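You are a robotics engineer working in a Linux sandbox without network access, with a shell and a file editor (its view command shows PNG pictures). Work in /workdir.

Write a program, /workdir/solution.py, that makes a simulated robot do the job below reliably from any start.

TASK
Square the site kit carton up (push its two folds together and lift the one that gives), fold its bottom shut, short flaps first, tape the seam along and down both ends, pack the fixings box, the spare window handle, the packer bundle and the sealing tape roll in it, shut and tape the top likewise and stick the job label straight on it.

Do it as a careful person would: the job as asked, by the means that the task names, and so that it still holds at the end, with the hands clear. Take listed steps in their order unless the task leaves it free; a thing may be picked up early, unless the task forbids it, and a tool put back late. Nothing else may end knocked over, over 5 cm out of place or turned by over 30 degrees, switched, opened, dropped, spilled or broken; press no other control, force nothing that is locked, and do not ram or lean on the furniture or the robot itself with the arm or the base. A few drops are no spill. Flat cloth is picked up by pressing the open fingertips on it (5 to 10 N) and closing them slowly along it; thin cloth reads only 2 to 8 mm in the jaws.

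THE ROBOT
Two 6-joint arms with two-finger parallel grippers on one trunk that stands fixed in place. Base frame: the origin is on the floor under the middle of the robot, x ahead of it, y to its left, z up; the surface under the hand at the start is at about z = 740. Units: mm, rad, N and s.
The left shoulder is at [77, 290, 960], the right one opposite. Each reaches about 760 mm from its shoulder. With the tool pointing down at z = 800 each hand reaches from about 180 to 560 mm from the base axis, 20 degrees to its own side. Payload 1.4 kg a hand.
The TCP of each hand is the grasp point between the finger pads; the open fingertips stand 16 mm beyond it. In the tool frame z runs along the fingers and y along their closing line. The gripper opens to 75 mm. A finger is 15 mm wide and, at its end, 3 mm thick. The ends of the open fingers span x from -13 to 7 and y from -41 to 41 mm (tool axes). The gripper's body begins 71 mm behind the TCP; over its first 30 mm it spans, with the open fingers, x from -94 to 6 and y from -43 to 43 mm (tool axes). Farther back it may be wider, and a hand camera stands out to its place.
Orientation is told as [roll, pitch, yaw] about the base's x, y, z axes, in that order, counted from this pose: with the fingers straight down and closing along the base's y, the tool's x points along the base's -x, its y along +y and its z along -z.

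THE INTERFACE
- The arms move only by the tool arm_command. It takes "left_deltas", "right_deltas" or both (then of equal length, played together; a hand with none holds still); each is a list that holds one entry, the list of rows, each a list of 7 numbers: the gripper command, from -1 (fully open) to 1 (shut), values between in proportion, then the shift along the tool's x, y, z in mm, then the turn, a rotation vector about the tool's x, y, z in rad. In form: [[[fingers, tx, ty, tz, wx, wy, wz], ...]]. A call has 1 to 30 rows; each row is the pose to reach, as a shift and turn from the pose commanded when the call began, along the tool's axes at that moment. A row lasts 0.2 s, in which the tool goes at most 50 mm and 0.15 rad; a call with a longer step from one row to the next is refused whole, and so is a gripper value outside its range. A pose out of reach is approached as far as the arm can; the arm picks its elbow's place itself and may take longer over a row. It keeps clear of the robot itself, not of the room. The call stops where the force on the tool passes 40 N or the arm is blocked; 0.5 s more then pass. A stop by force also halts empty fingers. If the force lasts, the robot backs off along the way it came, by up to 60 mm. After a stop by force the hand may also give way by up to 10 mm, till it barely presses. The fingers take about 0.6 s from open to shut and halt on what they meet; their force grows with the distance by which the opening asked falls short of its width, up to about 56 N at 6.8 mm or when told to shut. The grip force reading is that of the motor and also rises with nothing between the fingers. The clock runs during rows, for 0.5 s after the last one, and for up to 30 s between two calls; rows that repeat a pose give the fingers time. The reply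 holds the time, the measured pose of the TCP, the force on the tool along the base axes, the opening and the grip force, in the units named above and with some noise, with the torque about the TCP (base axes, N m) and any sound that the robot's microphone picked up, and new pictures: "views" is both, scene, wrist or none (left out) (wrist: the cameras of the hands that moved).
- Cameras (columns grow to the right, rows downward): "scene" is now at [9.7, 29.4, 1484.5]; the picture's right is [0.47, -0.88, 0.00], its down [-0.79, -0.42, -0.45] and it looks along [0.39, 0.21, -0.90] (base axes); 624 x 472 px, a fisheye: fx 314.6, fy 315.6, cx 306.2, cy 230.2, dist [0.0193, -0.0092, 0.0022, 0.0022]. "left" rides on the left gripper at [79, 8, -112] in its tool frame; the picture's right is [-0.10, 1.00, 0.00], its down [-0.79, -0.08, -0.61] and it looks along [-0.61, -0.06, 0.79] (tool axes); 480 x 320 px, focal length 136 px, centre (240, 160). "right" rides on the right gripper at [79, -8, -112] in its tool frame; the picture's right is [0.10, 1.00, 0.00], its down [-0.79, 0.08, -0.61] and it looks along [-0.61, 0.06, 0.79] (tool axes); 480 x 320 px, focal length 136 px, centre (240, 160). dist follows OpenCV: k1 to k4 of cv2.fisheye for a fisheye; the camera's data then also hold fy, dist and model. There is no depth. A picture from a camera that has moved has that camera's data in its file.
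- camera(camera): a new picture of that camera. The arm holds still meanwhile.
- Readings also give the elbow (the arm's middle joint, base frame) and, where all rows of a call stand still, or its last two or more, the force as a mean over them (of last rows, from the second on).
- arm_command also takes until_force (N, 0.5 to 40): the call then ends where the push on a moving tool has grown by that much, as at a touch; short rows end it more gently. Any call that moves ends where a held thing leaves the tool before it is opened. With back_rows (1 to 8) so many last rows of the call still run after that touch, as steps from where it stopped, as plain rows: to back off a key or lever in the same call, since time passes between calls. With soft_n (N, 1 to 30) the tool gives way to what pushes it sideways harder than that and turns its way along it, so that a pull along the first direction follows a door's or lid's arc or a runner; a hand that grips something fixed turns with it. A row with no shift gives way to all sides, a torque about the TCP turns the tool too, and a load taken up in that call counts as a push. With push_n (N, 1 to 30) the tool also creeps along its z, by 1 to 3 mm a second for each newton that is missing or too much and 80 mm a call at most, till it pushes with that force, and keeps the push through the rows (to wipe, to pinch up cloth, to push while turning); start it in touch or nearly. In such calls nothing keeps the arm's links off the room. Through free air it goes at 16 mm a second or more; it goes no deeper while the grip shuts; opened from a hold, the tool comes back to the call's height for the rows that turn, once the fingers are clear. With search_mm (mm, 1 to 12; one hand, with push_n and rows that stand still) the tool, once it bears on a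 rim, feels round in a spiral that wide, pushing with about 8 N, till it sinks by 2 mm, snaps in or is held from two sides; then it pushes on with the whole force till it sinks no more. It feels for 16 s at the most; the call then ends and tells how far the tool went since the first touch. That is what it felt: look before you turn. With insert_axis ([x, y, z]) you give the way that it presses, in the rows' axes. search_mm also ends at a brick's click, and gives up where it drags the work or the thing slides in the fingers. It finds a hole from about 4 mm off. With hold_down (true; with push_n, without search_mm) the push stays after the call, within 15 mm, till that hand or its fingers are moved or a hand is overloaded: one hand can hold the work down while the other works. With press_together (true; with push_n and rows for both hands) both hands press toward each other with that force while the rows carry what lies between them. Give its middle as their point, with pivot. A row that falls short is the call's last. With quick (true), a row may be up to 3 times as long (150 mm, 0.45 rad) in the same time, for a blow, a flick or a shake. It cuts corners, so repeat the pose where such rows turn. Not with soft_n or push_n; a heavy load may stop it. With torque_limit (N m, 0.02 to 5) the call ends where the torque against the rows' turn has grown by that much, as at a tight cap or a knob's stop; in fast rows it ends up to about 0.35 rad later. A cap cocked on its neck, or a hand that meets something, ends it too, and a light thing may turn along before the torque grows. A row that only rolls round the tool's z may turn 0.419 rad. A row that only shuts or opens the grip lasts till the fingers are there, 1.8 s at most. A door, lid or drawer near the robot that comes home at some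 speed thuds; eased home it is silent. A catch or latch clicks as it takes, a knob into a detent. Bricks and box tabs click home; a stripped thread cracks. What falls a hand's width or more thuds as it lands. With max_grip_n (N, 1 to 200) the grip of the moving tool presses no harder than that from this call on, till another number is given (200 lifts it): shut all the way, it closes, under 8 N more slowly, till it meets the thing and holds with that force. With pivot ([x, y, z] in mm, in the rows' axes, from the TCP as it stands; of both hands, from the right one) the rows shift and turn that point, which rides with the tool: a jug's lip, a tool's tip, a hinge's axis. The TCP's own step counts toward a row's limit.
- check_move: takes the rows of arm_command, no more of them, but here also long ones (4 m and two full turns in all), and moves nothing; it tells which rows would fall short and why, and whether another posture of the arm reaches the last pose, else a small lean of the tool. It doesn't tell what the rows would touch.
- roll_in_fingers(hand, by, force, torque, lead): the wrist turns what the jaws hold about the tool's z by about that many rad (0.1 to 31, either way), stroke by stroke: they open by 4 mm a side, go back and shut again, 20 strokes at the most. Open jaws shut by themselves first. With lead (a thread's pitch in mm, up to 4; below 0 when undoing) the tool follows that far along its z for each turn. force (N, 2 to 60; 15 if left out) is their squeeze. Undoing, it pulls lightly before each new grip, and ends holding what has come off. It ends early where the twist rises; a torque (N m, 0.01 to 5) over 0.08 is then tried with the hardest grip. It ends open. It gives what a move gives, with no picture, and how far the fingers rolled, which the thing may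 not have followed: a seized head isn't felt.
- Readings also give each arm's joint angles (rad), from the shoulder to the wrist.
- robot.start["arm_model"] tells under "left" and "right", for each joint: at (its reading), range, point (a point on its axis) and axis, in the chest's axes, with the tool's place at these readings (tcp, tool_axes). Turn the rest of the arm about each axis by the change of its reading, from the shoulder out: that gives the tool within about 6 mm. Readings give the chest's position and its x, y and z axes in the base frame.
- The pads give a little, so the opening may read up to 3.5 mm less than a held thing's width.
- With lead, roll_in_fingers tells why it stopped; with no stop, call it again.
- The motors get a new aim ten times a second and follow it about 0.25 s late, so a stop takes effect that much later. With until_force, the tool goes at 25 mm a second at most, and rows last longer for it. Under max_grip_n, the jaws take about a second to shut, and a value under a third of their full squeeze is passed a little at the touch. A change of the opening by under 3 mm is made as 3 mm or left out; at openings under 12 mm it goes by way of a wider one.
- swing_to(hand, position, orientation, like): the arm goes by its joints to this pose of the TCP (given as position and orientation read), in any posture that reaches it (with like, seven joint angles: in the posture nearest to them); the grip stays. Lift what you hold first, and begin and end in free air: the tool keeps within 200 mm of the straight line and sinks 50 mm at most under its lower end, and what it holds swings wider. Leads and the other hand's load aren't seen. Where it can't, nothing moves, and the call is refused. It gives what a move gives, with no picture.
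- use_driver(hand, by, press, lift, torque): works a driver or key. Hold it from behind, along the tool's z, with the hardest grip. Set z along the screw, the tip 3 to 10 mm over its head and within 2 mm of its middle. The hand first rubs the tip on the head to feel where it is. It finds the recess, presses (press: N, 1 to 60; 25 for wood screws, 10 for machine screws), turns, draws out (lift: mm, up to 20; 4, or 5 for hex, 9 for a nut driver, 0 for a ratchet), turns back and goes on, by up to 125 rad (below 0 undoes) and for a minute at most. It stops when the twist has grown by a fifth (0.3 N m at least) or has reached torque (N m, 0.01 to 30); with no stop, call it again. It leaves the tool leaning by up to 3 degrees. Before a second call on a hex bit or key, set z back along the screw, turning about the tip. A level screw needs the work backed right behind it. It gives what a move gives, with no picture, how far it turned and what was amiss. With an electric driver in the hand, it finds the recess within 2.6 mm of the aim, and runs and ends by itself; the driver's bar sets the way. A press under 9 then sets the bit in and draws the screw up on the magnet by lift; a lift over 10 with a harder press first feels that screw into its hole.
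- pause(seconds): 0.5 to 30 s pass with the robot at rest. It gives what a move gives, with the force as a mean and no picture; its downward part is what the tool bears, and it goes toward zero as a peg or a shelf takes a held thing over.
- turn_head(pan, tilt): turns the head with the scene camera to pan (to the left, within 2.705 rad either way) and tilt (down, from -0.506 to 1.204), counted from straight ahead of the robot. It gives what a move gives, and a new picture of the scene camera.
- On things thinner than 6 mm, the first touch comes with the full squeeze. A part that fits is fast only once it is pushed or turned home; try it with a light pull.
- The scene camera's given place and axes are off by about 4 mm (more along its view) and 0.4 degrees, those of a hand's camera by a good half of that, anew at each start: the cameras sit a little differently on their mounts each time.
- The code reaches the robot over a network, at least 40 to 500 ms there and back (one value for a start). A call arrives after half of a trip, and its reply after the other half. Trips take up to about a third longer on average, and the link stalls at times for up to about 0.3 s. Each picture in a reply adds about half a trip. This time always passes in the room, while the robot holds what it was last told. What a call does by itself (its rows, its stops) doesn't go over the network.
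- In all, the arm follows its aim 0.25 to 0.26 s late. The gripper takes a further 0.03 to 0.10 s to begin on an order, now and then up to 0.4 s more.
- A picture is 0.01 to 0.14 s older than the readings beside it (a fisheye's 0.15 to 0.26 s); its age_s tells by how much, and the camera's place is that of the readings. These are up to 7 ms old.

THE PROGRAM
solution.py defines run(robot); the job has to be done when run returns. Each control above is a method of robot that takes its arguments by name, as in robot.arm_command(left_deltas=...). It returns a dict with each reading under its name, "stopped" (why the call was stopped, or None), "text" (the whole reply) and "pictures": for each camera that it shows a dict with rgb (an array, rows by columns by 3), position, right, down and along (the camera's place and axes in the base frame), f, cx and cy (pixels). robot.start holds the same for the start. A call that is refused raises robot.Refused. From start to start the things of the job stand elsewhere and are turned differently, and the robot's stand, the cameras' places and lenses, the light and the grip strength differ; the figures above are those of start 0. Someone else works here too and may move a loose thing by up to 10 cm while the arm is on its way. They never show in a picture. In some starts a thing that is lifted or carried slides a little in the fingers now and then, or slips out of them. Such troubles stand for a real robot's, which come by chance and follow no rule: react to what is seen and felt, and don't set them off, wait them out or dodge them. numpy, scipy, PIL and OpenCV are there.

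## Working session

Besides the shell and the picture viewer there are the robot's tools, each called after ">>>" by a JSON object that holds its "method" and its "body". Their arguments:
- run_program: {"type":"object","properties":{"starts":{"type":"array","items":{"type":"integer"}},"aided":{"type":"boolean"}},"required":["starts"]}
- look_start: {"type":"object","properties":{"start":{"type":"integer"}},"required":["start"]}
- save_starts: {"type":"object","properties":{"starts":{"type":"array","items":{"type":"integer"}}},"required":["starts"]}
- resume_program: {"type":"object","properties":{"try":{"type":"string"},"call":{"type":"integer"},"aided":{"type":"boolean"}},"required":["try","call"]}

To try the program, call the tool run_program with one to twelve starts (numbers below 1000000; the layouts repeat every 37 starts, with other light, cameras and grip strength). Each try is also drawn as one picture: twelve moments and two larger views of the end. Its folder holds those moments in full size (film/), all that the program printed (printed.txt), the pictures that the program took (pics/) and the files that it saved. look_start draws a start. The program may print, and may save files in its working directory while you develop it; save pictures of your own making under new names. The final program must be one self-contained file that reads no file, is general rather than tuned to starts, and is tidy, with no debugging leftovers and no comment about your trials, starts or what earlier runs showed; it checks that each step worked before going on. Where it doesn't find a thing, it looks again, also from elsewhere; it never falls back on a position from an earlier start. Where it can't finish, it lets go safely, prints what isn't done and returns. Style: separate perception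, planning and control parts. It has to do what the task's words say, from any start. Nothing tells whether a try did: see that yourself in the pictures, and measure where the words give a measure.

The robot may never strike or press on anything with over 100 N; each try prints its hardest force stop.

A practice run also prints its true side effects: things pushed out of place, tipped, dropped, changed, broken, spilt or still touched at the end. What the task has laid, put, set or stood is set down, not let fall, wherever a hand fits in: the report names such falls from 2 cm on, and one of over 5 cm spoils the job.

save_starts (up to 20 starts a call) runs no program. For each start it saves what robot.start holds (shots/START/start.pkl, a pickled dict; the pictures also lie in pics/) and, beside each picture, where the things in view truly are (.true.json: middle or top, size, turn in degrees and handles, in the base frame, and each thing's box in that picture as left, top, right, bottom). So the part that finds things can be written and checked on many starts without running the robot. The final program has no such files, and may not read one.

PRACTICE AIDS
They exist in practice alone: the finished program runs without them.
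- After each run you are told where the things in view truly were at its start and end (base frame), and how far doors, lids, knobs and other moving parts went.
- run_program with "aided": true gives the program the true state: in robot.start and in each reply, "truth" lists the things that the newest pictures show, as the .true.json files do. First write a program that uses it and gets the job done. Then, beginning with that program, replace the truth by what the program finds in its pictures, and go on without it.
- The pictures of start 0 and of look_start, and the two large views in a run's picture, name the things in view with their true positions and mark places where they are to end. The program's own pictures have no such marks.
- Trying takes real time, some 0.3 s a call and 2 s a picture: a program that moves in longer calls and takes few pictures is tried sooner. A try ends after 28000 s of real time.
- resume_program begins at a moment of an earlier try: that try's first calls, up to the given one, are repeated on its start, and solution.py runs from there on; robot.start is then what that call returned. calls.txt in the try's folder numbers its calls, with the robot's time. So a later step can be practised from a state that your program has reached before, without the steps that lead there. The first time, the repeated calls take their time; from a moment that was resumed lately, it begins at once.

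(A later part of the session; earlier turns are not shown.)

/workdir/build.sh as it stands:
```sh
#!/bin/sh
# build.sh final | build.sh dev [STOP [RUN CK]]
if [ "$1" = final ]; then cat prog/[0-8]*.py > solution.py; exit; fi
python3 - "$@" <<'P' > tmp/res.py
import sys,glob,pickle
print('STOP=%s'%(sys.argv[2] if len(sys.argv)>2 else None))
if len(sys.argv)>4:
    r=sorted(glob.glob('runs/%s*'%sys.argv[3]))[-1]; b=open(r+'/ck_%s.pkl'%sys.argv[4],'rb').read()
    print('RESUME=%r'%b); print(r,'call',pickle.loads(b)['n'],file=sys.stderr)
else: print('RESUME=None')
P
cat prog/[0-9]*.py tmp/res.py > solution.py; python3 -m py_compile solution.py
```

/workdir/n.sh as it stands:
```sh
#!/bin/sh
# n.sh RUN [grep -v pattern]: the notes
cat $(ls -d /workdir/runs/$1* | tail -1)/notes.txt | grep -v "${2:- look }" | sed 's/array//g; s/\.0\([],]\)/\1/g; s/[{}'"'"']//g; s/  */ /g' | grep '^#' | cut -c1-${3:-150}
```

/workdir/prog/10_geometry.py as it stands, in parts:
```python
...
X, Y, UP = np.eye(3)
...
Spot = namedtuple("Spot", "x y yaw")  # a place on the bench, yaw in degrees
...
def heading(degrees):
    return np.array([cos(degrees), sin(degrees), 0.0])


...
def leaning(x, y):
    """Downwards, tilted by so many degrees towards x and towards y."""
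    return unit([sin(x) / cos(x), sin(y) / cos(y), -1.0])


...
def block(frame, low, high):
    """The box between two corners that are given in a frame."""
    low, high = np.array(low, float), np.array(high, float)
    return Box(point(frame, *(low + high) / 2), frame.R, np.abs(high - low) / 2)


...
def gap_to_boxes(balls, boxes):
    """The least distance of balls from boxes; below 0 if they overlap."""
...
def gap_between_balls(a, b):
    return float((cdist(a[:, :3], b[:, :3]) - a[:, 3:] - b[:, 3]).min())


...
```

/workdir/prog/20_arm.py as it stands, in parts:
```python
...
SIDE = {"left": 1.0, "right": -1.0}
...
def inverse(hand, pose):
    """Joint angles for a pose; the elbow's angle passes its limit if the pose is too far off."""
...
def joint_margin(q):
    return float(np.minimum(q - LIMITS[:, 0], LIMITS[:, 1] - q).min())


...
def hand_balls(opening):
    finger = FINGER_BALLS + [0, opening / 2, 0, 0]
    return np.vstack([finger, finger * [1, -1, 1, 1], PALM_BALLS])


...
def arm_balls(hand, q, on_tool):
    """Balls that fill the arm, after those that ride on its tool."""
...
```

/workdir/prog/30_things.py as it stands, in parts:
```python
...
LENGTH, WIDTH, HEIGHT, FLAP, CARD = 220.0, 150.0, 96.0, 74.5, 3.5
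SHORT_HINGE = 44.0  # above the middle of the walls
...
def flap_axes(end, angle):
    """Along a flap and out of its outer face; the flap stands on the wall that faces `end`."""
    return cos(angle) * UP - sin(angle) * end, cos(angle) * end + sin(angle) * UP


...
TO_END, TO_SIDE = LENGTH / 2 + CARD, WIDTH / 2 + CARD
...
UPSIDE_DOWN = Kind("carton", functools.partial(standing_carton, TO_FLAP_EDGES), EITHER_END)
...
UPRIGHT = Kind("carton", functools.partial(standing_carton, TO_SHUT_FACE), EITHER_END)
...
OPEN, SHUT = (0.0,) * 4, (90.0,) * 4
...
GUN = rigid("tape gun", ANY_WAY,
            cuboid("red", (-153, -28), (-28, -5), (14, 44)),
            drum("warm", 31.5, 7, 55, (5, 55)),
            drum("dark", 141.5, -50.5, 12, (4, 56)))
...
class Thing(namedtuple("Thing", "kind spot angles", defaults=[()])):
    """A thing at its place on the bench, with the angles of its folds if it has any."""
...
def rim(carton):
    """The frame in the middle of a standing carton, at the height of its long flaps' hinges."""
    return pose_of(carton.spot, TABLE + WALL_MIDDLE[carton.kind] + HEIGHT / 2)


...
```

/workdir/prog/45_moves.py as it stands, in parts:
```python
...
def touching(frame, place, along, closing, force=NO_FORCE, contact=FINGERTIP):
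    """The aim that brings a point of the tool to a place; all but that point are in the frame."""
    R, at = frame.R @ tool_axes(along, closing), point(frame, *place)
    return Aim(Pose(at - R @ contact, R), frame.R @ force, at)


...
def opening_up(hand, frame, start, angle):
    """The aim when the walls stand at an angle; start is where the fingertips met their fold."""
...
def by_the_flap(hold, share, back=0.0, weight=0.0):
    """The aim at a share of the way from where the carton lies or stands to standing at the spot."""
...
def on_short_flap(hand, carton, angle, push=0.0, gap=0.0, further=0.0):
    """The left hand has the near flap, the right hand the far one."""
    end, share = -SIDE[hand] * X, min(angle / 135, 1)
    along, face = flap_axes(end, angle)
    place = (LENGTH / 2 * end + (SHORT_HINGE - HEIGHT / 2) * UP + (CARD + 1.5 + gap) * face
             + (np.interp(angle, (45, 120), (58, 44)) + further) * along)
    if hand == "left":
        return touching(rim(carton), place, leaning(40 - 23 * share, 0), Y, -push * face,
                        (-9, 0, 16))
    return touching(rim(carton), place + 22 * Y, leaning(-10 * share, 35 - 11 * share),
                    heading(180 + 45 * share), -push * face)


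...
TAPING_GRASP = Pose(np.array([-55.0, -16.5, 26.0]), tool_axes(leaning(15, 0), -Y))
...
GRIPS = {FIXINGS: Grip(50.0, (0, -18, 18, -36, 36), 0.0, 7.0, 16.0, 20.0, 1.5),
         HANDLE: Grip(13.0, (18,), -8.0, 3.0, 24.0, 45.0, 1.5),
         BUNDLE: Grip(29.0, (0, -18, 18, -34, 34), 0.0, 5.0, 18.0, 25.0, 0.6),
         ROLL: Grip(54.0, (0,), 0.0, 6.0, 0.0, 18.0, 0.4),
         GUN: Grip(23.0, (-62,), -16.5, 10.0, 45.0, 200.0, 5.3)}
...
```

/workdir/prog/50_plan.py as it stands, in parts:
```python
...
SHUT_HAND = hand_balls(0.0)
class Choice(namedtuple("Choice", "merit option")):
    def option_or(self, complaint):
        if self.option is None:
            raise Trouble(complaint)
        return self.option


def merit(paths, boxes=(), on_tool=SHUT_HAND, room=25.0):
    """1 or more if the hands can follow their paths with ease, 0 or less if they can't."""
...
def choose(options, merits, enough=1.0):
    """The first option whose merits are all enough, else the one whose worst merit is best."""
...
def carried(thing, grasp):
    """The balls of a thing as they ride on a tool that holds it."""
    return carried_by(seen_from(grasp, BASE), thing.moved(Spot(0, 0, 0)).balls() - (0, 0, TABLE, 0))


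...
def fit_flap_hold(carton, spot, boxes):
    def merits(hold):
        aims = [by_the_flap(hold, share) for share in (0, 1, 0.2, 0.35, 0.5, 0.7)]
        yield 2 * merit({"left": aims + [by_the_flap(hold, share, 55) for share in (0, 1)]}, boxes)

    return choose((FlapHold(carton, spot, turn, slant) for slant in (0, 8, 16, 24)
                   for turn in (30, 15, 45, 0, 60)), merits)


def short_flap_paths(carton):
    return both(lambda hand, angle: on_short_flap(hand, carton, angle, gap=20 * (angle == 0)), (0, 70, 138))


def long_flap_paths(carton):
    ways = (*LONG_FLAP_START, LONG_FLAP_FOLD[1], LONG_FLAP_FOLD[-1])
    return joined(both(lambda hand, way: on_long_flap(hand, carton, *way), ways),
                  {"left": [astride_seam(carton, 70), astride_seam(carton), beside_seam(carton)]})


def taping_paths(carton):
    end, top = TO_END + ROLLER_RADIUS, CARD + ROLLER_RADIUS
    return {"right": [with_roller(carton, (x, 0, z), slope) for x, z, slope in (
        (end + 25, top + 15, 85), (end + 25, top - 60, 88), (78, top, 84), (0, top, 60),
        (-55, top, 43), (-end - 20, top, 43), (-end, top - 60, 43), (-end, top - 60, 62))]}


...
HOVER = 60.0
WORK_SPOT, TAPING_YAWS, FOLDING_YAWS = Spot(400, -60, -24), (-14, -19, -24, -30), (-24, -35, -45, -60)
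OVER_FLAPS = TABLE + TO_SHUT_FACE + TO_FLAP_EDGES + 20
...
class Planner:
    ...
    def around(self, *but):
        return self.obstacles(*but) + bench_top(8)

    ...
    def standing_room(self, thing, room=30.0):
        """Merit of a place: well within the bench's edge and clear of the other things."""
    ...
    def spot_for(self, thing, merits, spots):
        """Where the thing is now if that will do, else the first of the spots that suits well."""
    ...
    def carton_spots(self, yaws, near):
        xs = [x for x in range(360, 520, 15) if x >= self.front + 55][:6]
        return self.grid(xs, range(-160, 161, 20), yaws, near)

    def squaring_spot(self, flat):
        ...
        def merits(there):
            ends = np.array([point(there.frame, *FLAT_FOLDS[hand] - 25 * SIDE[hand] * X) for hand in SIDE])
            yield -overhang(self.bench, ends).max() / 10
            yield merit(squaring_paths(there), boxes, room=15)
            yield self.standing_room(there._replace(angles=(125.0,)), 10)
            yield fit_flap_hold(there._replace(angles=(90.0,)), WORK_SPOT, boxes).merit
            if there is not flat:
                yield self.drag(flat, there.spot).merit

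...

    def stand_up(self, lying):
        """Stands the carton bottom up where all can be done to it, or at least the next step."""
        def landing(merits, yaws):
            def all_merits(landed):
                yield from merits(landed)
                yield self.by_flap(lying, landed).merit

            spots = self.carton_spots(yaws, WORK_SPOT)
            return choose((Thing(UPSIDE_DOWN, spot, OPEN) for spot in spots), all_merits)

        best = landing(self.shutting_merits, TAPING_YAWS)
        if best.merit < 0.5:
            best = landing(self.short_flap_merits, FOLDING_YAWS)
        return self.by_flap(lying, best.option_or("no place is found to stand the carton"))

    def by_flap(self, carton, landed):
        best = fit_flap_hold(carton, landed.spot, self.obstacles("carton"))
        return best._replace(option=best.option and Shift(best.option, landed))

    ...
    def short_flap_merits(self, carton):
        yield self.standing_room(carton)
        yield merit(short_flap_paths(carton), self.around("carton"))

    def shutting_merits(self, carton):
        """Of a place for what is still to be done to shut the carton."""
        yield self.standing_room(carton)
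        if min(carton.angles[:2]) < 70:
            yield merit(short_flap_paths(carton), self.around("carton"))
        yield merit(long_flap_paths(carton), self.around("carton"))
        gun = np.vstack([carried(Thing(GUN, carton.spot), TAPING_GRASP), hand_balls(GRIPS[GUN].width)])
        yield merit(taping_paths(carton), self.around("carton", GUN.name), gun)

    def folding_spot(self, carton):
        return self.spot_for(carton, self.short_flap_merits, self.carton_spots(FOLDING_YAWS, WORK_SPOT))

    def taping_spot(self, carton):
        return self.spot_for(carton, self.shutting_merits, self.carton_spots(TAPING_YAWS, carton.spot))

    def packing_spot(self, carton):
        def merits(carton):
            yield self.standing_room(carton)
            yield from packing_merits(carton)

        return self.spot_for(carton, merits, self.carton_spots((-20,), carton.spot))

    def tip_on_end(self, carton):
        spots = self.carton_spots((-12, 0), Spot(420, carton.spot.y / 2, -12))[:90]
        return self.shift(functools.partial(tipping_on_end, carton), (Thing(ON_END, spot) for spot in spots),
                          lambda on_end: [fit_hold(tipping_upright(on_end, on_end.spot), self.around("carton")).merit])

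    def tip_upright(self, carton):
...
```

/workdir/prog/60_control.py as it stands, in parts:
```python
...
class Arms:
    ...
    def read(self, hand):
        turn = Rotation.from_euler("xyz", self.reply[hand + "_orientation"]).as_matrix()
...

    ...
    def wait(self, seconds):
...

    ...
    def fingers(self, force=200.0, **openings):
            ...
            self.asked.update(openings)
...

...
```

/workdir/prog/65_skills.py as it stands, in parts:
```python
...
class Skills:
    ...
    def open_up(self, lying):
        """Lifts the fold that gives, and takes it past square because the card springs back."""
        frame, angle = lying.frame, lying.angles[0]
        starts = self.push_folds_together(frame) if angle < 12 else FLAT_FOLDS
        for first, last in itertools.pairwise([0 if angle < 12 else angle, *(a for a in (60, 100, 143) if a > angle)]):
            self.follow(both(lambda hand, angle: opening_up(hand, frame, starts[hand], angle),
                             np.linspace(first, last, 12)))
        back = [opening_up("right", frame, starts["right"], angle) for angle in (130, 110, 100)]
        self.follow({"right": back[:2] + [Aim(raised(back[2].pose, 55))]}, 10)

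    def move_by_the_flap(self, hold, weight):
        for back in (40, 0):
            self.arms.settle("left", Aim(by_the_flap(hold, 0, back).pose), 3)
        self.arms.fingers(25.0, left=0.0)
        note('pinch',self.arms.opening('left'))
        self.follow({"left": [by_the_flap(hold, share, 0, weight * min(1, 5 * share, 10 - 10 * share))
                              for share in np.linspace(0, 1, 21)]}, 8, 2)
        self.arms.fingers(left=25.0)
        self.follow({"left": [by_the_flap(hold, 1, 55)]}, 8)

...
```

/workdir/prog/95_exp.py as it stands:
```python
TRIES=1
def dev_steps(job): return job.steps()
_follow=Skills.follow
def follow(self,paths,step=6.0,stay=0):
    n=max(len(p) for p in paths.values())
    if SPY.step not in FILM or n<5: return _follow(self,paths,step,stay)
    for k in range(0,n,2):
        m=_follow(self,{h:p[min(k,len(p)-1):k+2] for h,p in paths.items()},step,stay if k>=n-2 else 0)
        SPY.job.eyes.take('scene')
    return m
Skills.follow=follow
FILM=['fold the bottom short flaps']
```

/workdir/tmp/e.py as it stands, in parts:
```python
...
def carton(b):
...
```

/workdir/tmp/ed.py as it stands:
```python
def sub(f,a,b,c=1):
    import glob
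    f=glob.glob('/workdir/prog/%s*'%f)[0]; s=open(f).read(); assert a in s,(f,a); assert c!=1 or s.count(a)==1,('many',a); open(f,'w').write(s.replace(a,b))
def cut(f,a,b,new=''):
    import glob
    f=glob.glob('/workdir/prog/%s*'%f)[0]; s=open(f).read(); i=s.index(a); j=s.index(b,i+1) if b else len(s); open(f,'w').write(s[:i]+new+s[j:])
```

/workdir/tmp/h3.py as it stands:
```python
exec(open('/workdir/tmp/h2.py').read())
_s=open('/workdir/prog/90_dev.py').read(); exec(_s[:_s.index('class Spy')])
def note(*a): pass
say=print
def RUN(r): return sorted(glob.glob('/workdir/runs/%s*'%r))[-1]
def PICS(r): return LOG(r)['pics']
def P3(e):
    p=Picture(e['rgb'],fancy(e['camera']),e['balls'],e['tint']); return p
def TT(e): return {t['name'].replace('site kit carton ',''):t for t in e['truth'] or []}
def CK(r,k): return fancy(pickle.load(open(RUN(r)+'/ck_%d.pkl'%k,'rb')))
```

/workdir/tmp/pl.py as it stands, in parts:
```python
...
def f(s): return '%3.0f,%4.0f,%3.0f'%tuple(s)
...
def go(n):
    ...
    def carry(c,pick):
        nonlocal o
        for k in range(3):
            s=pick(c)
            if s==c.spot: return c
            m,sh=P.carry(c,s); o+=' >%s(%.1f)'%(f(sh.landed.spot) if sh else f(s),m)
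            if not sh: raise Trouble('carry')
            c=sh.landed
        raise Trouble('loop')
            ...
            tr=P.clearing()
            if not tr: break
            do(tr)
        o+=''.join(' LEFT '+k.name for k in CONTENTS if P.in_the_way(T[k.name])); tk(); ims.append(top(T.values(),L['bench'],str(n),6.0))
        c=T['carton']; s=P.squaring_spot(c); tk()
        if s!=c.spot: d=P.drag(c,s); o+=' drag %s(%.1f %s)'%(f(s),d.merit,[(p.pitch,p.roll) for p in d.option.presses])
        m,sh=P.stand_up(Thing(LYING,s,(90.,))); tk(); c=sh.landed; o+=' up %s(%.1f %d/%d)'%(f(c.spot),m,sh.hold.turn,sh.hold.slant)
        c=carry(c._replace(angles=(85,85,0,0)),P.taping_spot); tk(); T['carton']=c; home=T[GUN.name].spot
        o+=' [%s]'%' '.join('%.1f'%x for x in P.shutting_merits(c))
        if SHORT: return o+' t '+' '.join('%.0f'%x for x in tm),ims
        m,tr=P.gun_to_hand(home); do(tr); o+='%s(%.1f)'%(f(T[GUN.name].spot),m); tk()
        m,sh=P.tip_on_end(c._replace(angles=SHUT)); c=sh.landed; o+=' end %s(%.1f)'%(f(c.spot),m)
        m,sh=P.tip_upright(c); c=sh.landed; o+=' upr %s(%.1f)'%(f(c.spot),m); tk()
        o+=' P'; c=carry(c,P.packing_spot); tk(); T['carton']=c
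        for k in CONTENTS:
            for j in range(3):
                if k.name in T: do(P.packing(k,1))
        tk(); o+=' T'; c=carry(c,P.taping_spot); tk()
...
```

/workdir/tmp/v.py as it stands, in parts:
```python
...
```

>>> {"method": "resume_program", "body": {"try": "056_start3", "call": 134, "aided": true}}

```text
start 3: the program ran to its end; ended at 363 s after 24 calls; force stops 0; side effects: site carton left bottom is still touched; site carton back bottom is still touched; picture: runs/057_start3/film.png
truly, at the start (base frame, mm): fixings box middle [391.0, 160.0, 756.0], turned 27.0 degrees; site kit carton inside top [413.0, -34.0, 818.0], turned -91.0 degrees; spare window handle middle [500.0, 365.0, 749.0], turned 68.0 degrees; packer bundle middle [597.0, 163.0, 752.0], turned 154.0 degrees; sealing tape roll middle [398.0, 319.0, 750.0], turned -102.0 degrees; job label middle [707.0, 185.0, 815.0], turned -100.0 degrees; site kit carton front bottom flap middle [369.0, -33.0, 742.0], turned to 0.0 degrees (shut 90.0, open 0.0); site kit carton left bottom flap middle [373.0, 2.0, 748.0], turned to 0.0 degrees (shut 90.0, open 0.0); site kit carton back bottom flap middle [367.0, -183.0, 751.0], turned to 0.0 degrees (shut 90.0, open 0.0); site kit carton left wall middle [456.0, 1.0, 748.0], turned to 2.0 degrees (shut 90.0, open 0.0); site kit carton back wall middle [453.0, -184.0, 751.0], turned to 178.0 degrees (shut 90.0, open 0.0); site kit carton front top flap middle [541.0, -35.0, 742.0], turned to 0.0 degrees (shut 90.0, open 0.0); site kit carton left top flap middle [538.0, 0.0, 748.0], turned to 0.0 degrees (shut 90.0, open 0.0); site kit carton back top flap middle [540.0, -185.0, 751.0], turned to 0.0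 degrees (shut 90.0, open 0.0)
truly, at the end (base frame, mm): site kit carton middle [320.0, -118.0, 867.0], turned -7.0 degrees; fixings box middle [503.0, 258.0, 756.0], turned 2.0 degrees; site kit carton inside top [331.0, -49.0, 921.0], turned -7.0 degrees; spare window handle middle [500.0, 365.0, 749.0], turned 68.0 degrees; packer bundle middle [372.0, 398.0, 752.0], turned -171.0 degrees; sealing tape roll middle [398.0, 319.0, 750.0], turned -102.0 degrees; job label middle [707.0, 185.0, 815.0], turned -100.0 degrees; site kit carton right bottom flap middle [468.0, -78.0, 952.0], turned to 16.6 degrees (shut 90.0, open 0.0); site kit carton left bottom flap middle [259.0, -56.0, 962.0], turned to 5.9 degrees (shut 90.0, open 0.0); site kit carton back bottom flap middle [413.0, 9.0, 969.0], turned to -25.0 degrees (shut 90.0, open 0.0); site kit carton right wall middle [475.0, -71.0, 871.0], turned to 61.7 degrees (shut 90.0, open 0.0); site kit carton left wall middle [254.0, -40.0, 881.0], turned to 61.7 degrees (shut 90.0, open 0.0); site kit carton back wall middle [409.0, 6.0, 885.0], turned to 118.3 degrees (shut 90.0, open 0.0); site kit carton front bottom flap middle [322.0, -132.0, 952.0], turned to -1.5 degrees (shut 90.0, open 0.0); site kit carton right top flap middle [473.0, -58.0, 790.0], turned to -0.0 degrees (shut 90.0, open 0.0); site kit carton left top flap middle [252.0, -27.0, 800.0], turned to 0.4 degrees (shut 90.0, open 0.0)
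truly, parts that move: site kit carton front bottom flap turns from 90 (shut) to 0 (open) degrees: 0 at the start, -6.6 to 0.7 on the way, -1.5 at the end; site kit carton left bottom flap turns from 90 (shut) to 0 (open) degrees: 0 at the start, 0 to 11.3 on the way, 5.9 at the end; site kit carton back bottom flap turns from 90 (shut) to 0 (open) degrees: 0 at the start, -25 to 0 on the way, -25 at the end; site kit carton left wall turns from 90 (shut) to 0 (open) degrees: 2 at the start, 2 to 85.1 on the way, 61.7 at the end; site kit carton back wall turns from 90 (shut) to 0 (open) degrees: 178 at the start, 91.9 to 178 on the way, 118.3 at the end; site kit carton front top flap turns from 90 (shut) to 0 (open) degrees: 0 at the start, -0.1 to 1.4 on the way, -0.1 at the end; site kit carton left top flap turns from 90 (shut) to 0 (open) degrees: 0 at the start, 0 to 0.4 on the way, 0.4 at the end; site kit carton back top flap turns from 90 (shut) to 0 (open) degrees: 0 at the start, 0 to 0.1 on the way, 0.1 at the end
#158 TROUBLE the short flaps do not go down
#158 FAILED in 4 fold the bottom short flaps Trouble('the short flaps do not go down')
  File "solution.py", line 1827, in expect
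```

```bash
cd /workdir && ./n.sh 057; python3 tmp/v.py 057 1: 3 1.6
```

```text
#135 find carton 0 [418.7 -45.3 -27.4] [7.9 0. 3.3 2.9] 1.00 0.74 151
#140 confirm carton None [-5.4 2.8 -0.1] [5.2 0. 3.5 2. ] 0.68 120
#141 follow left: [-4, 3, -2], right: [2, -1, -6]
#143 follow left: [-6, 1, -1], right: [7, -0, -1]
#145 follow left: [-8, -2, 5], right: [14, 0, 5]
#147 follow left: [-10, -1, 16], right: [19, -4, 10]
#149 follow left: [-8, -2, 24], right: [21, -5, 19]
#151 follow left: [-7, -1, 24], right: [22, -6, 18]
#153 follow left: [-2, -5, 34], right: [23, -8, 14]
#155 follow left: [4, -11, 42], right: [22, -3, 21]
#158 follow left: [-3, 4, -7], right: [-0, -1, -6]
#158 TROUBLE the short flaps do not go down
#158 FAILED in 4 fold the bottom short flaps Trouble(the short flaps do not go down)
#158 Traceback (most recent call last):
140 s ([363.0, -109.0, 864.0], -28.0, 90) lbf=0.0 rbf=-0.0 lw=85.1 rw=85.1 bbf=-0.4 fbf=0.7 bw=94.9 ltf=0.4 rtf=-0.0
142 s ([363.0, -110.0, 864.0], -28.0, 90) rbf=5.4 lbf=3.9 rw=85.0 lw=85.0 bbf=-0.4 fbf=0.7 rtf=-0.0 ltf=0.4 ftf=1.3
144 s ([340.0, -138.0, 864.0], -7.0, 90) rbf=10.1 lbf=8.3 rw=61.5 lw=61.5 fbf=-1.7 rtf=-0.0 ltf=0.4 ftf=1.3
146 s ([323.0, -126.0, 864.0], -5.0, 90) rbf=14.7 lbf=9.4 rw=50.0 fbf=-4.2 lw=50.0 rtf=-0.0 ltf=0.4 ftf=0.9
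148 s ([321.0, -124.0, 864.0], -4.0, 90) rbf=19.6 lbf=9.5 rw=47.0 fbf=-4.8 lw=47.0 rtf=-0.0 ltf=0.4 ftf=0.3
150 s ([320.0, -123.0, 864.0], -4.0, 90) rbf=23.8 lbf=10.9 rw=45.9 fbf=-5.9 lw=45.9 rtf=-0.0 ltf=0.4 ftf=0.4
152 s ([318.0, -122.0, 864.0], -4.0, 90) rbf=25.9 rw=44.3 lbf=9.5 fbf=-5.2 lw=44.3 rtf=-0.0 ltf=0.4 ftf=0.4
154 s ([318.0, -122.0, 864.0], -4.0, 90) rbf=30.4 rw=44.2 lbf=10.0 fbf=-5.6 lw=44.2 rtf=-0.0 ltf=0.4 ftf=0.3
156 s ([318.0, -122.0, 864.0], -4.0, 90) rbf=32.1 rw=44.2 lbf=11.2 lw=44.2 fbf=-6.4 rtf=-0.0 ltf=0.4 ftf=0.5
```

View /workdir/tmp/m.png

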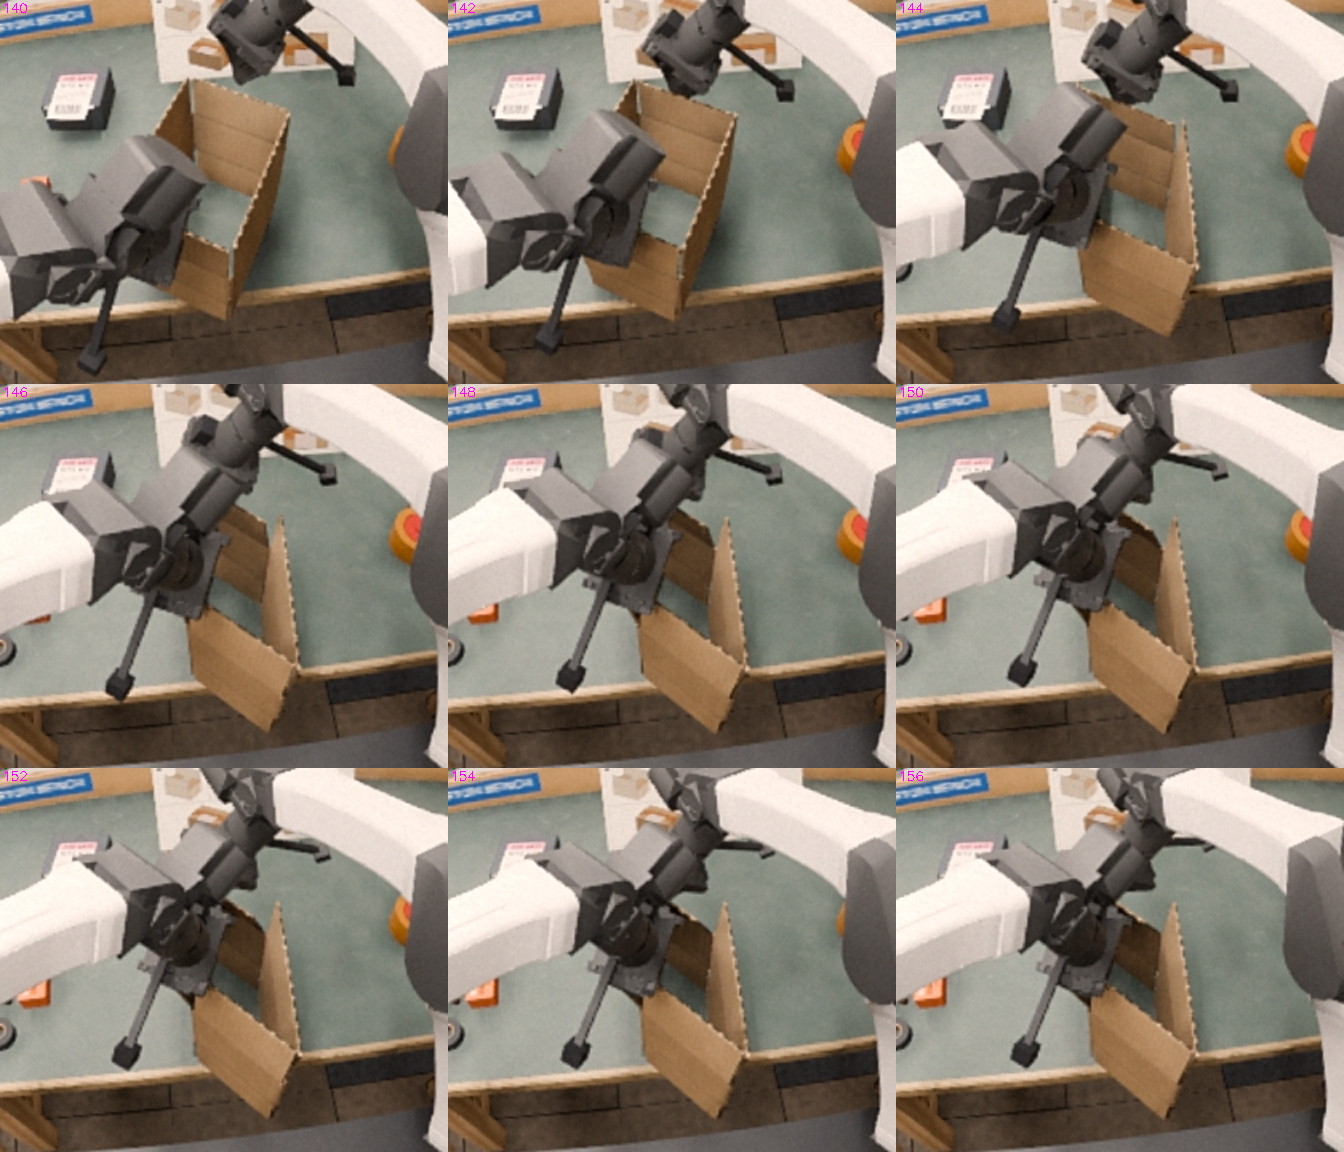

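```bash
cd /workdir
cat > tmp/sf.py <<'E'
exec(open('/workdir/tmp/h4.py').read())
def aim(hand,c,angle,lx,ly,turn,off):
    end=-SIDE[hand]*X; along,face=flap_axes(end,angle)
    place=LENGTH/2*end+(SHORT_HINGE-HEIGHT/2)*UP+(CARD+1.5+np.interp(angle,(0,45),(18,0)))*face+np.interp(angle,(0,45,120),(52,58,44))*along
    return touching(rim(c),place+off*Y,leaning(lx,ly),heading(turn))
C=[Thing(k,s,OPEN) for k in (UPSIDE_DOWN,UPRIGHT) for s in (Spot(420,-60,-24),Spot(390,-100,-19),Spot(435,-80,-24),Spot(405,-20,-30))]
def walls(c): return [block(rim(c),(-TO_END,s*75,-90),(TO_END,s*78.5,75)) for s in (1,-1)]
def ev(angle,L,R):
    o=[]
    for c in C:
        a={'left':aim('left',c,angle,*L),'right':aim('right',c,angle,*R)}
        q={h:inverse(h,a[h].pose) for h in a}; B={h:arm_balls(h,q[h],SHUT_HAND) for h in a}
        o.append([100*joint_margin(q['left']),100*joint_margin(q['right']),gap_between_balls(*B.values()),gap_to_boxes(B['left'],walls(c)),gap_to_boxes(B['right'],walls(c))])
    return np.array(o)
if __name__=='__main__':
  for angle,L,R in [(0,(40,0,90,0),(0,35,180,22)),(70,(28,0,90,0),(-5,29,203,22)),(138,(17,0,90,0),(-10,24,225,22)),
     (0,(0,0,90,0),(20,30,180,0)),(0,(-10,0,90,0),(20,30,180,0)),(0,(-15,-20,90,0),(25,35,180,0)),(20,(-10,0,90,0),(20,30,180,0)),(20,(-10,-20,90,0),(20,35,180,0)),(35,(0,-15,90,0),(15,35,180,5)),(45,(10,-10,90,0),(10,35,190,12)),
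     (0,(-20,-25,180,0),(25,35,180,0)),(20,(-20,-25,180,0),(25,35,180,0)),(45,(-10,-25,180,0),(15,35,180,0))]:
    o=ev(angle,L,R); print(angle,L,R,o[:4].min(0).round(),o[4:].min(0).round())
E
python3 tmp/sf.py
```

```text
0 (40, 0, 90, 0) (0, 35, 180, 22) [81. 23. 99. 65. 49.] [ 68.  61. 110.  65.  49.]
70 (28, 0, 90, 0) (-5, 29, 203, 22) [64. 51. 27. 42. 27.] [91. 78. 27. 42. 27.]
138 (17, 0, 90, 0) (-10, 24, 225, 22) [59. 46. 27. 32. 13.] [83. 47. 27. 32. 13.]
0 (0, 0, 90, 0) (20, 30, 180, 0) [-8. 76. 27. 57. 44.] [ 25. 103.  31.  57.  44.]
0 (-10, 0, 90, 0) (20, 30, 180, 0) [-43.  76.  10.  54.  44.] [ -5. 103.   7.  55.  44.]
0 (-15, -20, 90, 0) (25, 35, 180, 0) [-29.  96.  35.  21.  39.] [  9. 119.  35.  21.  39.]
20 (-10, 0, 90, 0) (20, 30, 180, 0) [-44.  79. -23.  55.  46.] [-29. 107. -23.  56.  46.]
20 (-10, -20, 90, 0) (20, 35, 180, 0) [-33.  89.  18.  31.  41.] [  9. 116.  17.  31.  41.]
35 (0, -15, 90, 0) (15, 35, 180, 5) [-15.  85.  18.  43.  43.] [ 28. 112.  18.  43.  43.]
45 (10, -10, 90, 0) (10, 35, 190, 12) [20. 82.  9. 46. 41.] [ 51. 109.   9.  46.  41.]
0 (-20, -25, 180, 0) (25, 35, 180, 0) [-11.  96.  76.  -3.  39.] [ 16. 119.  76.  -3.  39.]
20 (-20, -25, 180, 0) (25, 35, 180, 0) [-28.  98.  40.  -1.  41.] [  3. 111.  40.  -1.  41.]
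45 (-10, -25, 180, 0) (15, 35, 180, 0) [-3. 90. 41. -2. 35.] [ 15. 109.  41.  -2.  35.]
```

```bash
cd /workdir && cat exp_turn.py | cut -c1-220 | head -70; grep -n "short" exp*.py | cut -c1-200 | head
```

```text
Y=np.array([0,1.0,0]); X=np.array([1.0,0,0])
SG={'left':1,'right':-1}
def tipof(b,h): return b.pose(h)[0]+b.pose(h)[1]@TIP
def both(b,f,ts,**kw): return b.go(left=[f('left',t) for t in ts],right=[f('right',t) for t in ts],**kw)
def quarter(b,c0,e0,c1,e1,z1,F=7):
    def clamp(h,c,e,p,out=0,F=0):
        s=SG[h]; f=np.cross(e,UP); d=np.cos(p)*f-np.sin(p)*UP; R=framey(-s*e+d,e); P=c+s*(113.5+out)*e
        return load(h,P-R@TIP,R,-s*F*e,P)
    both(b,lambda h,t:clamp(h,c0+t*UP,e0,rad(35),40),[130,0]); b.st('beside')
    both(b,lambda h,t:clamp(h,c0,e0,rad(35),0,F),[0],step=5); b.st('squeeze'); b.snap(tag='squeeze')
    def at(h,t):
        c=c0+(c1-c0)*t; c[2]=np.interp(t,[0,.2,.5,.8,1],[c0[2],880,905,900,z1]); 
        return clamp(h,c,unit(e0+(e1-e0)*t),rad(np.interp(t,[0,0.1,0.9,1],[35,35,125,125])),0,F)
    both(b,at,np.linspace(0,.5,6),step=10,astep=0.06); b.snap(tag='mid')
    both(b,at,np.linspace(.5,1,6),step=10,astep=0.06); b.st('down'); b.snap(tag='down')
    c=c1*[1,1,0]+z1*UP
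    both(b,lambda h,t:clamp(h,c,e1,rad(125),25),[0],step=6)
    both(b,lambda h,t:clamp(h,c+t[0]*UP,e1,rad(t[1]),60),[(0,120),(60,80)]); b.snap(tag='free')
def shorts(b,c,e,zh,over=135):
    f=np.cross(e,UP)
    def at(h,phi,r=58,F=0,gap=0):
        s=SG[h]; a=rad(phi); n=np.cos(a)*s*e+np.sin(a)*UP; u=np.cos(a)*UP-np.sin(a)*s*e
        P=c*[1,1,0]+zh*UP+110*s*e+r*u+(5+gap)*n-20*f; tl=rad(np.interp(phi,[0,60,130],[50,35,18]))
        R=framey(-np.cos(tl)*UP-np.sin(tl)*s*e,e); return load(h,P-R@TIP,R,-F*n,P)
    both(b,lambda h,t:at(h,0,gap=25),[0]); b.st('ready')
    last=0
    for ph in (45,90,over):
        both(b,lambda h,t:at(h,t,F=min(2,t/20)),np.linspace(last,ph,5),step=6); b.st('ph%d'%ph); b.snap(tag='ph%d'%ph); last=ph
    both(b,lambda h,t:at(h,t,gap=5),[110,80,50],step=10); both(b,lambda h,t:at(h,30,r=90,gap=60),[0]); b.snap(tag='free')
def jgo(b,h,p,R,n=10,**kw):
    q0=ik(h,*b.cmd[h]); q1=ik(h,p,R)
    return b.go(**{h:[fk(h,q0+(q1-q0)*k/n)[:2] for k in range(1,n+1)]},**kw)
def dirv(d): return np.array([np.cos(rad(d)),np.sin(rad(d)),0])
def carton(b):
    t=b.T['inside']; return np.array(t['top'])*[1,1,0], t['yaw']+180
def yaw_by_pinch(b,c0,a0,c1,a1,ztop):
    def at(t,up=0):
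        c=c0+(c1-c0)*t; e=dirv(a0+(a1-a0)*t); n=np.cross(UP,e)
        R=framey(-UP,-n); return c+77*n+(ztop-12+up)*UP,R
    b.grip(right=45); jgo(b,'right',*at(0,45)); b.go(right=at(0),step=10); b.st('over flap')
    b.grip(right=0,n=5,max_grip_n=20); b.st('pinched')
    b.go(right=[at(t,6) for t in np.linspace(0,1,9)]+[at(1,-3)],step=10,astep=0.07); b.st('yawed')
    b.grip(right=45); b.go(right=at(1,45)); b.snap(tag='yawed')
def longs(b,c,a,zh,over=105,F=5):
    e=dirv(a); m=np.cross(e,UP)
    def at(h,phi,r=56,F=0,gap=0):
        s=SG[h]; a=rad(phi); n=np.cos(a)*s*m+np.sin(a)*UP; u=np.cos(a)*UP-np.sin(a)*s*m
        P=c+zh*UP+75*s*m+r*u+(5+gap)*n; tl=rad(np.interp(phi,[0,90],[55,40]))
        R=framey(-np.cos(tl)*UP-np.sin(tl)*s*m,m); return load(h,P-R@TIP,R,-F*n,P)
    b.grip(left=0,right=0)
    both(b,lambda h,t:at(h,0,r=t,gap=40),[110,56]); b.st('ready')
    last=0
    for ph,f in ((45,4),(90,F),(over,F+3)):
        both(b,lambda h,t:at(h,t,F=min(f,t/10)),np.linspace(last,ph,5),step=6); b.st('ph%d'%ph); b.snap(tag='ph%d'%ph); last=ph
    both(b,lambda h,t:at(h,t,gap=5),[80,50,25],step=10); both(b,lambda h,t:at(h,20,r=90,gap=70),[0]); b.snap(tag='free')
exp_turn.py:19:def shorts(b,c,e,zh,over=135):
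```

```bash
cd /workdir && python3 - <<'E'
exec(open('/workdir/tmp/ed.py').read())
sub('45','''    """The left hand has the near flap, the right hand the far one."""
    end, share''','''    """The open tube stands across, so that the pads' ends can push: they don't slide, which
    would let it skew. Later the left hand has the near flap, the right hand the far one."""
    end, share''')
sub('45','''    if hand == "left":
        return touching(rim(carton), place, leaning(40 - 23''','''    if carton.kind is UPSIDE_DOWN:
        tilt = np.interp(angle, (0, 60, 130), (48, 35, 18))
        return touching(rim(carton), place - 20 * share * Y, leaning(SIDE[hand] * tilt, 0), -X, -push * face)
    if hand == "left":
        return touching(rim(carton), place, leaning(40 - 23''')
sub('45','place + 22 * Y, leaning(-10','place + 22 * min(2 * share, 1) * Y, leaning(-10')
cut('50','    def stand_up','    def by_flap','''    def stand_up(self, lying):
        def merits(landed):
            yield from self.short_flap_merits(landed)
            yield self.by_flap(lying, landed).merit

        landings = (Thing(UPSIDE_DOWN, spot, OPEN) for spot in self.carton_spots((-70, -80, -90), ACROSS))
        return self.by_flap(lying, choose(landings, merits).option_or("no place is found to stand the carton"))

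''')
sub('50','WORK_SPOT, TAPING_YAWS, FOLDING_YAWS = Spot(400, -60, -24), (-14, -19, -24, -30), (-24, -35, -45, -60)','ACROSS = Spot(410, -20, -80)  # about where the carton stands for its first flaps')
sub('50','there._replace(angles=(90.0,)), WORK_SPOT','there._replace(angles=(90.0,)), ACROSS')
cut('50','    def shutting_merits','    def packing_spot','''    def folding_spot(self, carton):
        if carton.kind is UPRIGHT:
            return self.taping_spot(carton)
        return self.spot_for(carton, self.short_flap_merits, self.carton_spots((-70, -80, -90), ACROSS))

    def taping_spot(self, carton):
        gun = np.vstack([carried(Thing(GUN, carton.spot), TAPING_GRASP), hand_balls(GRIPS[GUN].width)])

        def merits(carton):
            yield self.standing_room(carton)
            if carton.kind is UPRIGHT:
                yield merit(short_flap_paths(carton), self.around("carton"))
            yield merit(long_flap_paths(carton), self.around("carton"))
            yield merit(taping_paths(carton), self.around("carton", GUN.name), gun)

        return self.spot_for(carton, merits, self.carton_spots((-14, -19, -24, -30), carton.spot))

''')
sub('65','''        back = [opening_up(''','''        self.arms.wait(8)
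        back = [opening_up(''')
sub('65','''        self.arms.fingers(left=25.0)
        self.follow({"left": [by_the_flap(hold, 1, 55)]}, 8)''','''        self.arms.fingers(left=40.0)
        self.follow({"left": [by_the_flap(hold, 1, 70)]}, 8)''')
sub('50','''[by_the_flap(hold, share, 55) for share in (0, 1)]''','''[by_the_flap(hold, 0, 55), by_the_flap(hold, 1, 70)]''')
s=open('tmp/pl.py').read()
s=s.replace("        o+=' [%s]'%' '.join('%.1f'%x for x in P.shutting_merits(c))\n","").replace("o+=' >%s(%.1f)'%(f(sh.landed.spot) if sh else f(s),m)","o+=' >%s%s(%.1f)'%('F' if sh and isinstance(sh.hold,FlapHold) else '',f(sh.landed.spot) if sh else f(s),m)")
open('tmp/pl.py','w').write(s)
E
SHORT=1 OMP_NUM_THREADS=1 timeout 570 python3 tmp/pl.py 1 3 8 11 13 14 17 18 27 31 36 | sed 's/ [fwps]R\?([0-9]*\/[0-9]*)//g' | cut -c1-200; ./build.sh dev 5 054 1
```

```text
 1 fr207 F 480, -70,-103 drag 400, -75,-100(3.8 [(10, 1.0), (10, -1.0)]) up 405, -20,-90(1.5 45/24) >F360,-120,-14(4.7) t 1 0 0 2
 3 fr313 F 455, -35,-91 up 420, -20,-90(2.7 60/24) >F420, -20,-24(3.0) t 0 0 0 0
 8 fr265 F 401,-276,-67 drag 380,-200,-70(3.3 [(34, 1.0), (10, -1.0)]) up 360, -20,-80(0.8 30/24) >F375,-160,-30(4.2) t 1 1 2 2
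11 fr363 F 516,-266,-66 LEFT fixings box drag 500,-200,-90(2.8 [(45, 1.0), (10, -1.0)]) up 435, -60,-90(1.6 60/8) >F450, -20,-24(6.3) t 1 0 1 1
13 fr367 F 474, -98,-60 drag 480, -75,-80(1.7 [(10, 1.0), (10, -1.0)]) up 465, -20,-90(1.0 60/16) >F450, -20,-24(3.4) t 1 0 0 1
14 fr209 F 392,-209,-88 up 375,   0,-80(0.8 30/24) >F405, -60,-19(3.7) t 1 0 2 1
17 fr368 F 536,-121,-89 DRAGl up 450,  60,-90(1.3 60/8) >F450, -20,-24(4.1) t 1 0 1 1
18 fr259 F 397,-164,-91 up 405, -20,-90(1.0 45/24) >F420, -20,-24(4.7) t 1 0 0 0
27 fr258 F 430,-275,-90 up 405, -20,-90(2.5 60/24) >F390, -80,-19(4.7) t 1 0 0 1
31 fr220 F 391,-267,  6 drag 380, -75,-70(1.8 [(22, 1.0), (10, -1.0)]) up 375, -20,-80(0.8 30/24) >F390,-100,-24(3.4) t 1 1 2 1
36 fr315 F 430, -73,-75 up 420, -20,-90(1.9 45/24) >F405, -80,-30(3.0) t 1 0 0 2runs/054_start3 call 81
```

```bash
cd /workdir && python3 - <<'E'
exec(open('/workdir/tmp/ed.py').read())
sub('50','for turn in (30, 15, 45, 0, 60))','for turn in (30, 15, 42, 0, 52))')
E
sed -i "s/^FILM=.*/FILM=['fold the bottom short flaps','fold the bottom long flaps']/; s/n<5/n<3/" prog/95_exp.py; ./build.sh dev 5 054 1
```

```text
runs/054_start3 call 81
```

>>> {"method": "resume_program", "body": {"try": "054_start3", "call": 81, "aided": true}}

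```text
start 3: the program ran to its end; ended at 306 s after 38 calls; force stops 0; side effects: none; picture: runs/058_start3/film.png
truly, at the start (base frame, mm): fixings box middle [391.0, 160.0, 756.0], turned 27.0 degrees; site kit carton inside top [413.0, -34.0, 818.0], turned -91.0 degrees; spare window handle middle [500.0, 365.0, 749.0], turned 68.0 degrees; packer bundle middle [597.0, 163.0, 752.0], turned 154.0 degrees; sealing tape roll middle [398.0, 319.0, 750.0], turned -102.0 degrees; job label middle [707.0, 185.0, 815.0], turned -100.0 degrees; site kit carton front bottom flap middle [369.0, -33.0, 742.0], turned to 0.0 degrees (shut 90.0, open 0.0); site kit carton left bottom flap middle [373.0, 2.0, 748.0], turned to 0.0 degrees (shut 90.0, open 0.0); site kit carton back bottom flap middle [367.0, -183.0, 751.0], turned to 0.0 degrees (shut 90.0, open 0.0); site kit carton left wall middle [456.0, 1.0, 748.0], turned to 2.0 degrees (shut 90.0, open 0.0); site kit carton back wall middle [453.0, -184.0, 751.0], turned to 178.0 degrees (shut 90.0, open 0.0); site kit carton front top flap middle [541.0, -35.0, 742.0], turned to 0.0 degrees (shut 90.0, open 0.0); site kit carton left top flap middle [538.0, 0.0, 748.0], turned to 0.0 degrees (shut 90.0, open 0.0); site kit carton back top flap middle [540.0, -185.0, 751.0], turned to 0.0 degrees (shut 90.0, open 0.0)
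truly, at the end (base frame, mm): fixings box middle [503.0, 258.0, 756.0], turned 2.0 degrees; site kit carton inside top [444.0, 16.0, 818.0], turned -104.0 degrees; spare window handle middle [500.0, 365.0, 749.0], turned 68.0 degrees; packer bundle middle [372.0, 398.0, 752.0], turned -171.0 degrees; sealing tape roll middle [398.0, 319.0, 750.0], turned -102.0 degrees; job label middle [707.0, 185.0, 815.0], turned -100.0 degrees
truly, parts that move: site kit carton front bottom flap turns from 90 (shut) to 0 (open) degrees: 0 at the start, 0 to 3.2 on the way, 1.3 at the end; site kit carton left bottom flap turns from 90 (shut) to 0 (open) degrees: 0 at the start, 0 to 0 on the way, -0 at the end; site kit carton back bottom flap turns from 90 (shut) to 0 (open) degrees: 0 at the start, 0 to 7.4 on the way, 1.6 at the end; site kit carton left wall turns from 90 (shut) to 0 (open) degrees: 2 at the start, 2 to 135 on the way, 62.1 at the end; site kit carton back wall turns from 90 (shut) to 0 (open) degrees: 178 at the start, 45 to 178 on the way, 117.9 at the end; site kit carton front top flap turns from 90 (shut) to 0 (open) degrees: 0 at the start, 0 to 0.1 on the way, 0.1 at the end; site kit carton left top flap turns from 90 (shut) to 0 (open) degrees: 0 at the start, 0 to 0.5 on the way, 0.5 at the end; site kit carton back top flap turns from 90 (shut) to 0 (open) degrees: 0 at the start, 0 to 0 on the way, -0 at the end
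#119 TROUBLE no hold is found for the carton
#119 FAILED in 4 fold the bottom short flaps Trouble('no hold is found for the carton')
  File "solution.py", line 1183, in option_or
```

```bash
cd /workdir && ./n.sh 058; python3 tmp/v.py 058 : 4 1.2
```

```text
#82 find carton 0 [456.5 -29.9 -90.2] [2.] 1.00 0.99 167
#86 confirm carton None [-0.1 0.1 -0. ] [2.] 0.99 167
#87 follow left: [-5, 6, -2], right: [-2, -4, -1]
#88 follow left: [-6, 9, 0], right: [-2, -5, -1]
#88 folds left: ([-109.2, -6.5, -0.2]), right: ([255.2, -2.1, -0.2])
#89 follow left: [-1, -4, 2], right: [-1, 6, 1]
#90 follow left: [0, 7, -2], right: [-3, -32, -5]
#91 follow left: [0, 8, -1], right: [-4, 17, -7]
#93 follow left: [-3, 0, -6], right: [-4, -11, 2]
#95 follow right: [-2, 3, -11]
#98 find carton 0 [454. -29.8 -92. ] [90.] 1.00 0.36 162
#98 find carton 0 [453.1 -29.7 -91.9] [2.] 1.00 0.17 167
#98 find carton 0 [453.1 -29.7 -91.9] [30.] 1.00 0.17 170
#98 find carton 0 [453.1 -29.7 -92. ] [60.2] 1.00 0.17 167
#98 find carton 130 [455.5 2.9 -91.8] [92.7] 0.92781335 0.97 163
#98 find carton 130 [457.8 97.7 -92.7] [2.] 0.73455995 0.20 168
#98 find carton 130 [ 563.3 64.1 -103.9] [24.7] 0.7480515 0.14 156
#98 find carton 130 [463.9 48.8 -92. ] [74.8] 0.8023739 0.64 159
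#98 == 2 square the carton up cpu 1.54 clock 243.80
#99 find carton 0 [455.5 1.9 -91.9] [93.1] 1.00 0.97 163
#99 shift 1.14 [420 -20 -90] (52, 24)
#104 confirm carton None [-0.3 0.8 0. ] [91.9] 0.97 138
#111 pinch 0.00
#113 follow left: [-1, 6, -14]
#115 follow left: [-4, 8, -33]
#118 find carton 0 [ 427. -43.1 -104.1] [ 1.7 10.3 7.5 -0.2] 1.00 0.56 124
#118 find carton 0 [467.6 -4.3 -92.4] [85.9] 1.00 0.16 160
#118 find carton 130 [ 426.5 -46. -104.1] [5.9 8.2 7.6 0.5] 0.8667162 0.64 141
#118 find carton 130 [ 460.7 -62.6 -108.2] [98.] 0.8697818 0.49 163
#118 == 3 turn its bottom up cpu 1.56 clock 304.70
#119 find carton 0 [ 426.4 -46. -104.4] [5.9 8.6 7.6 0.9] 1.00 0.58 122
#119 find carton 130 [ 426.6 -45.6 -104.4] [5.9 8.9 7.7 0.3] 0.89286613 0.58 123
#119 TROUBLE no hold is found for the carton
#119 FAILED in 4 fold the bottom short flaps Trouble(no hold is found for the carton)
#119 Traceback (most recent call last):
82 s None 
86 s None lw=2.0 lbf=0.0 bw=178.0 ltf=0.0 bbf=0.0 btf=0.0 fbf=0.0 ftf=0.0
98 s ([453.0, 0.0, 742.0], -92.0, 0) 
99 s None 
104 s None bbf=2.5 bw=88.3 lbf=-0.0 lw=91.7 fbf=2.3 rbf=0.1 btf=-0.0 ltf=0.5 ftf=0.0
118 s None 
119 s None 
```

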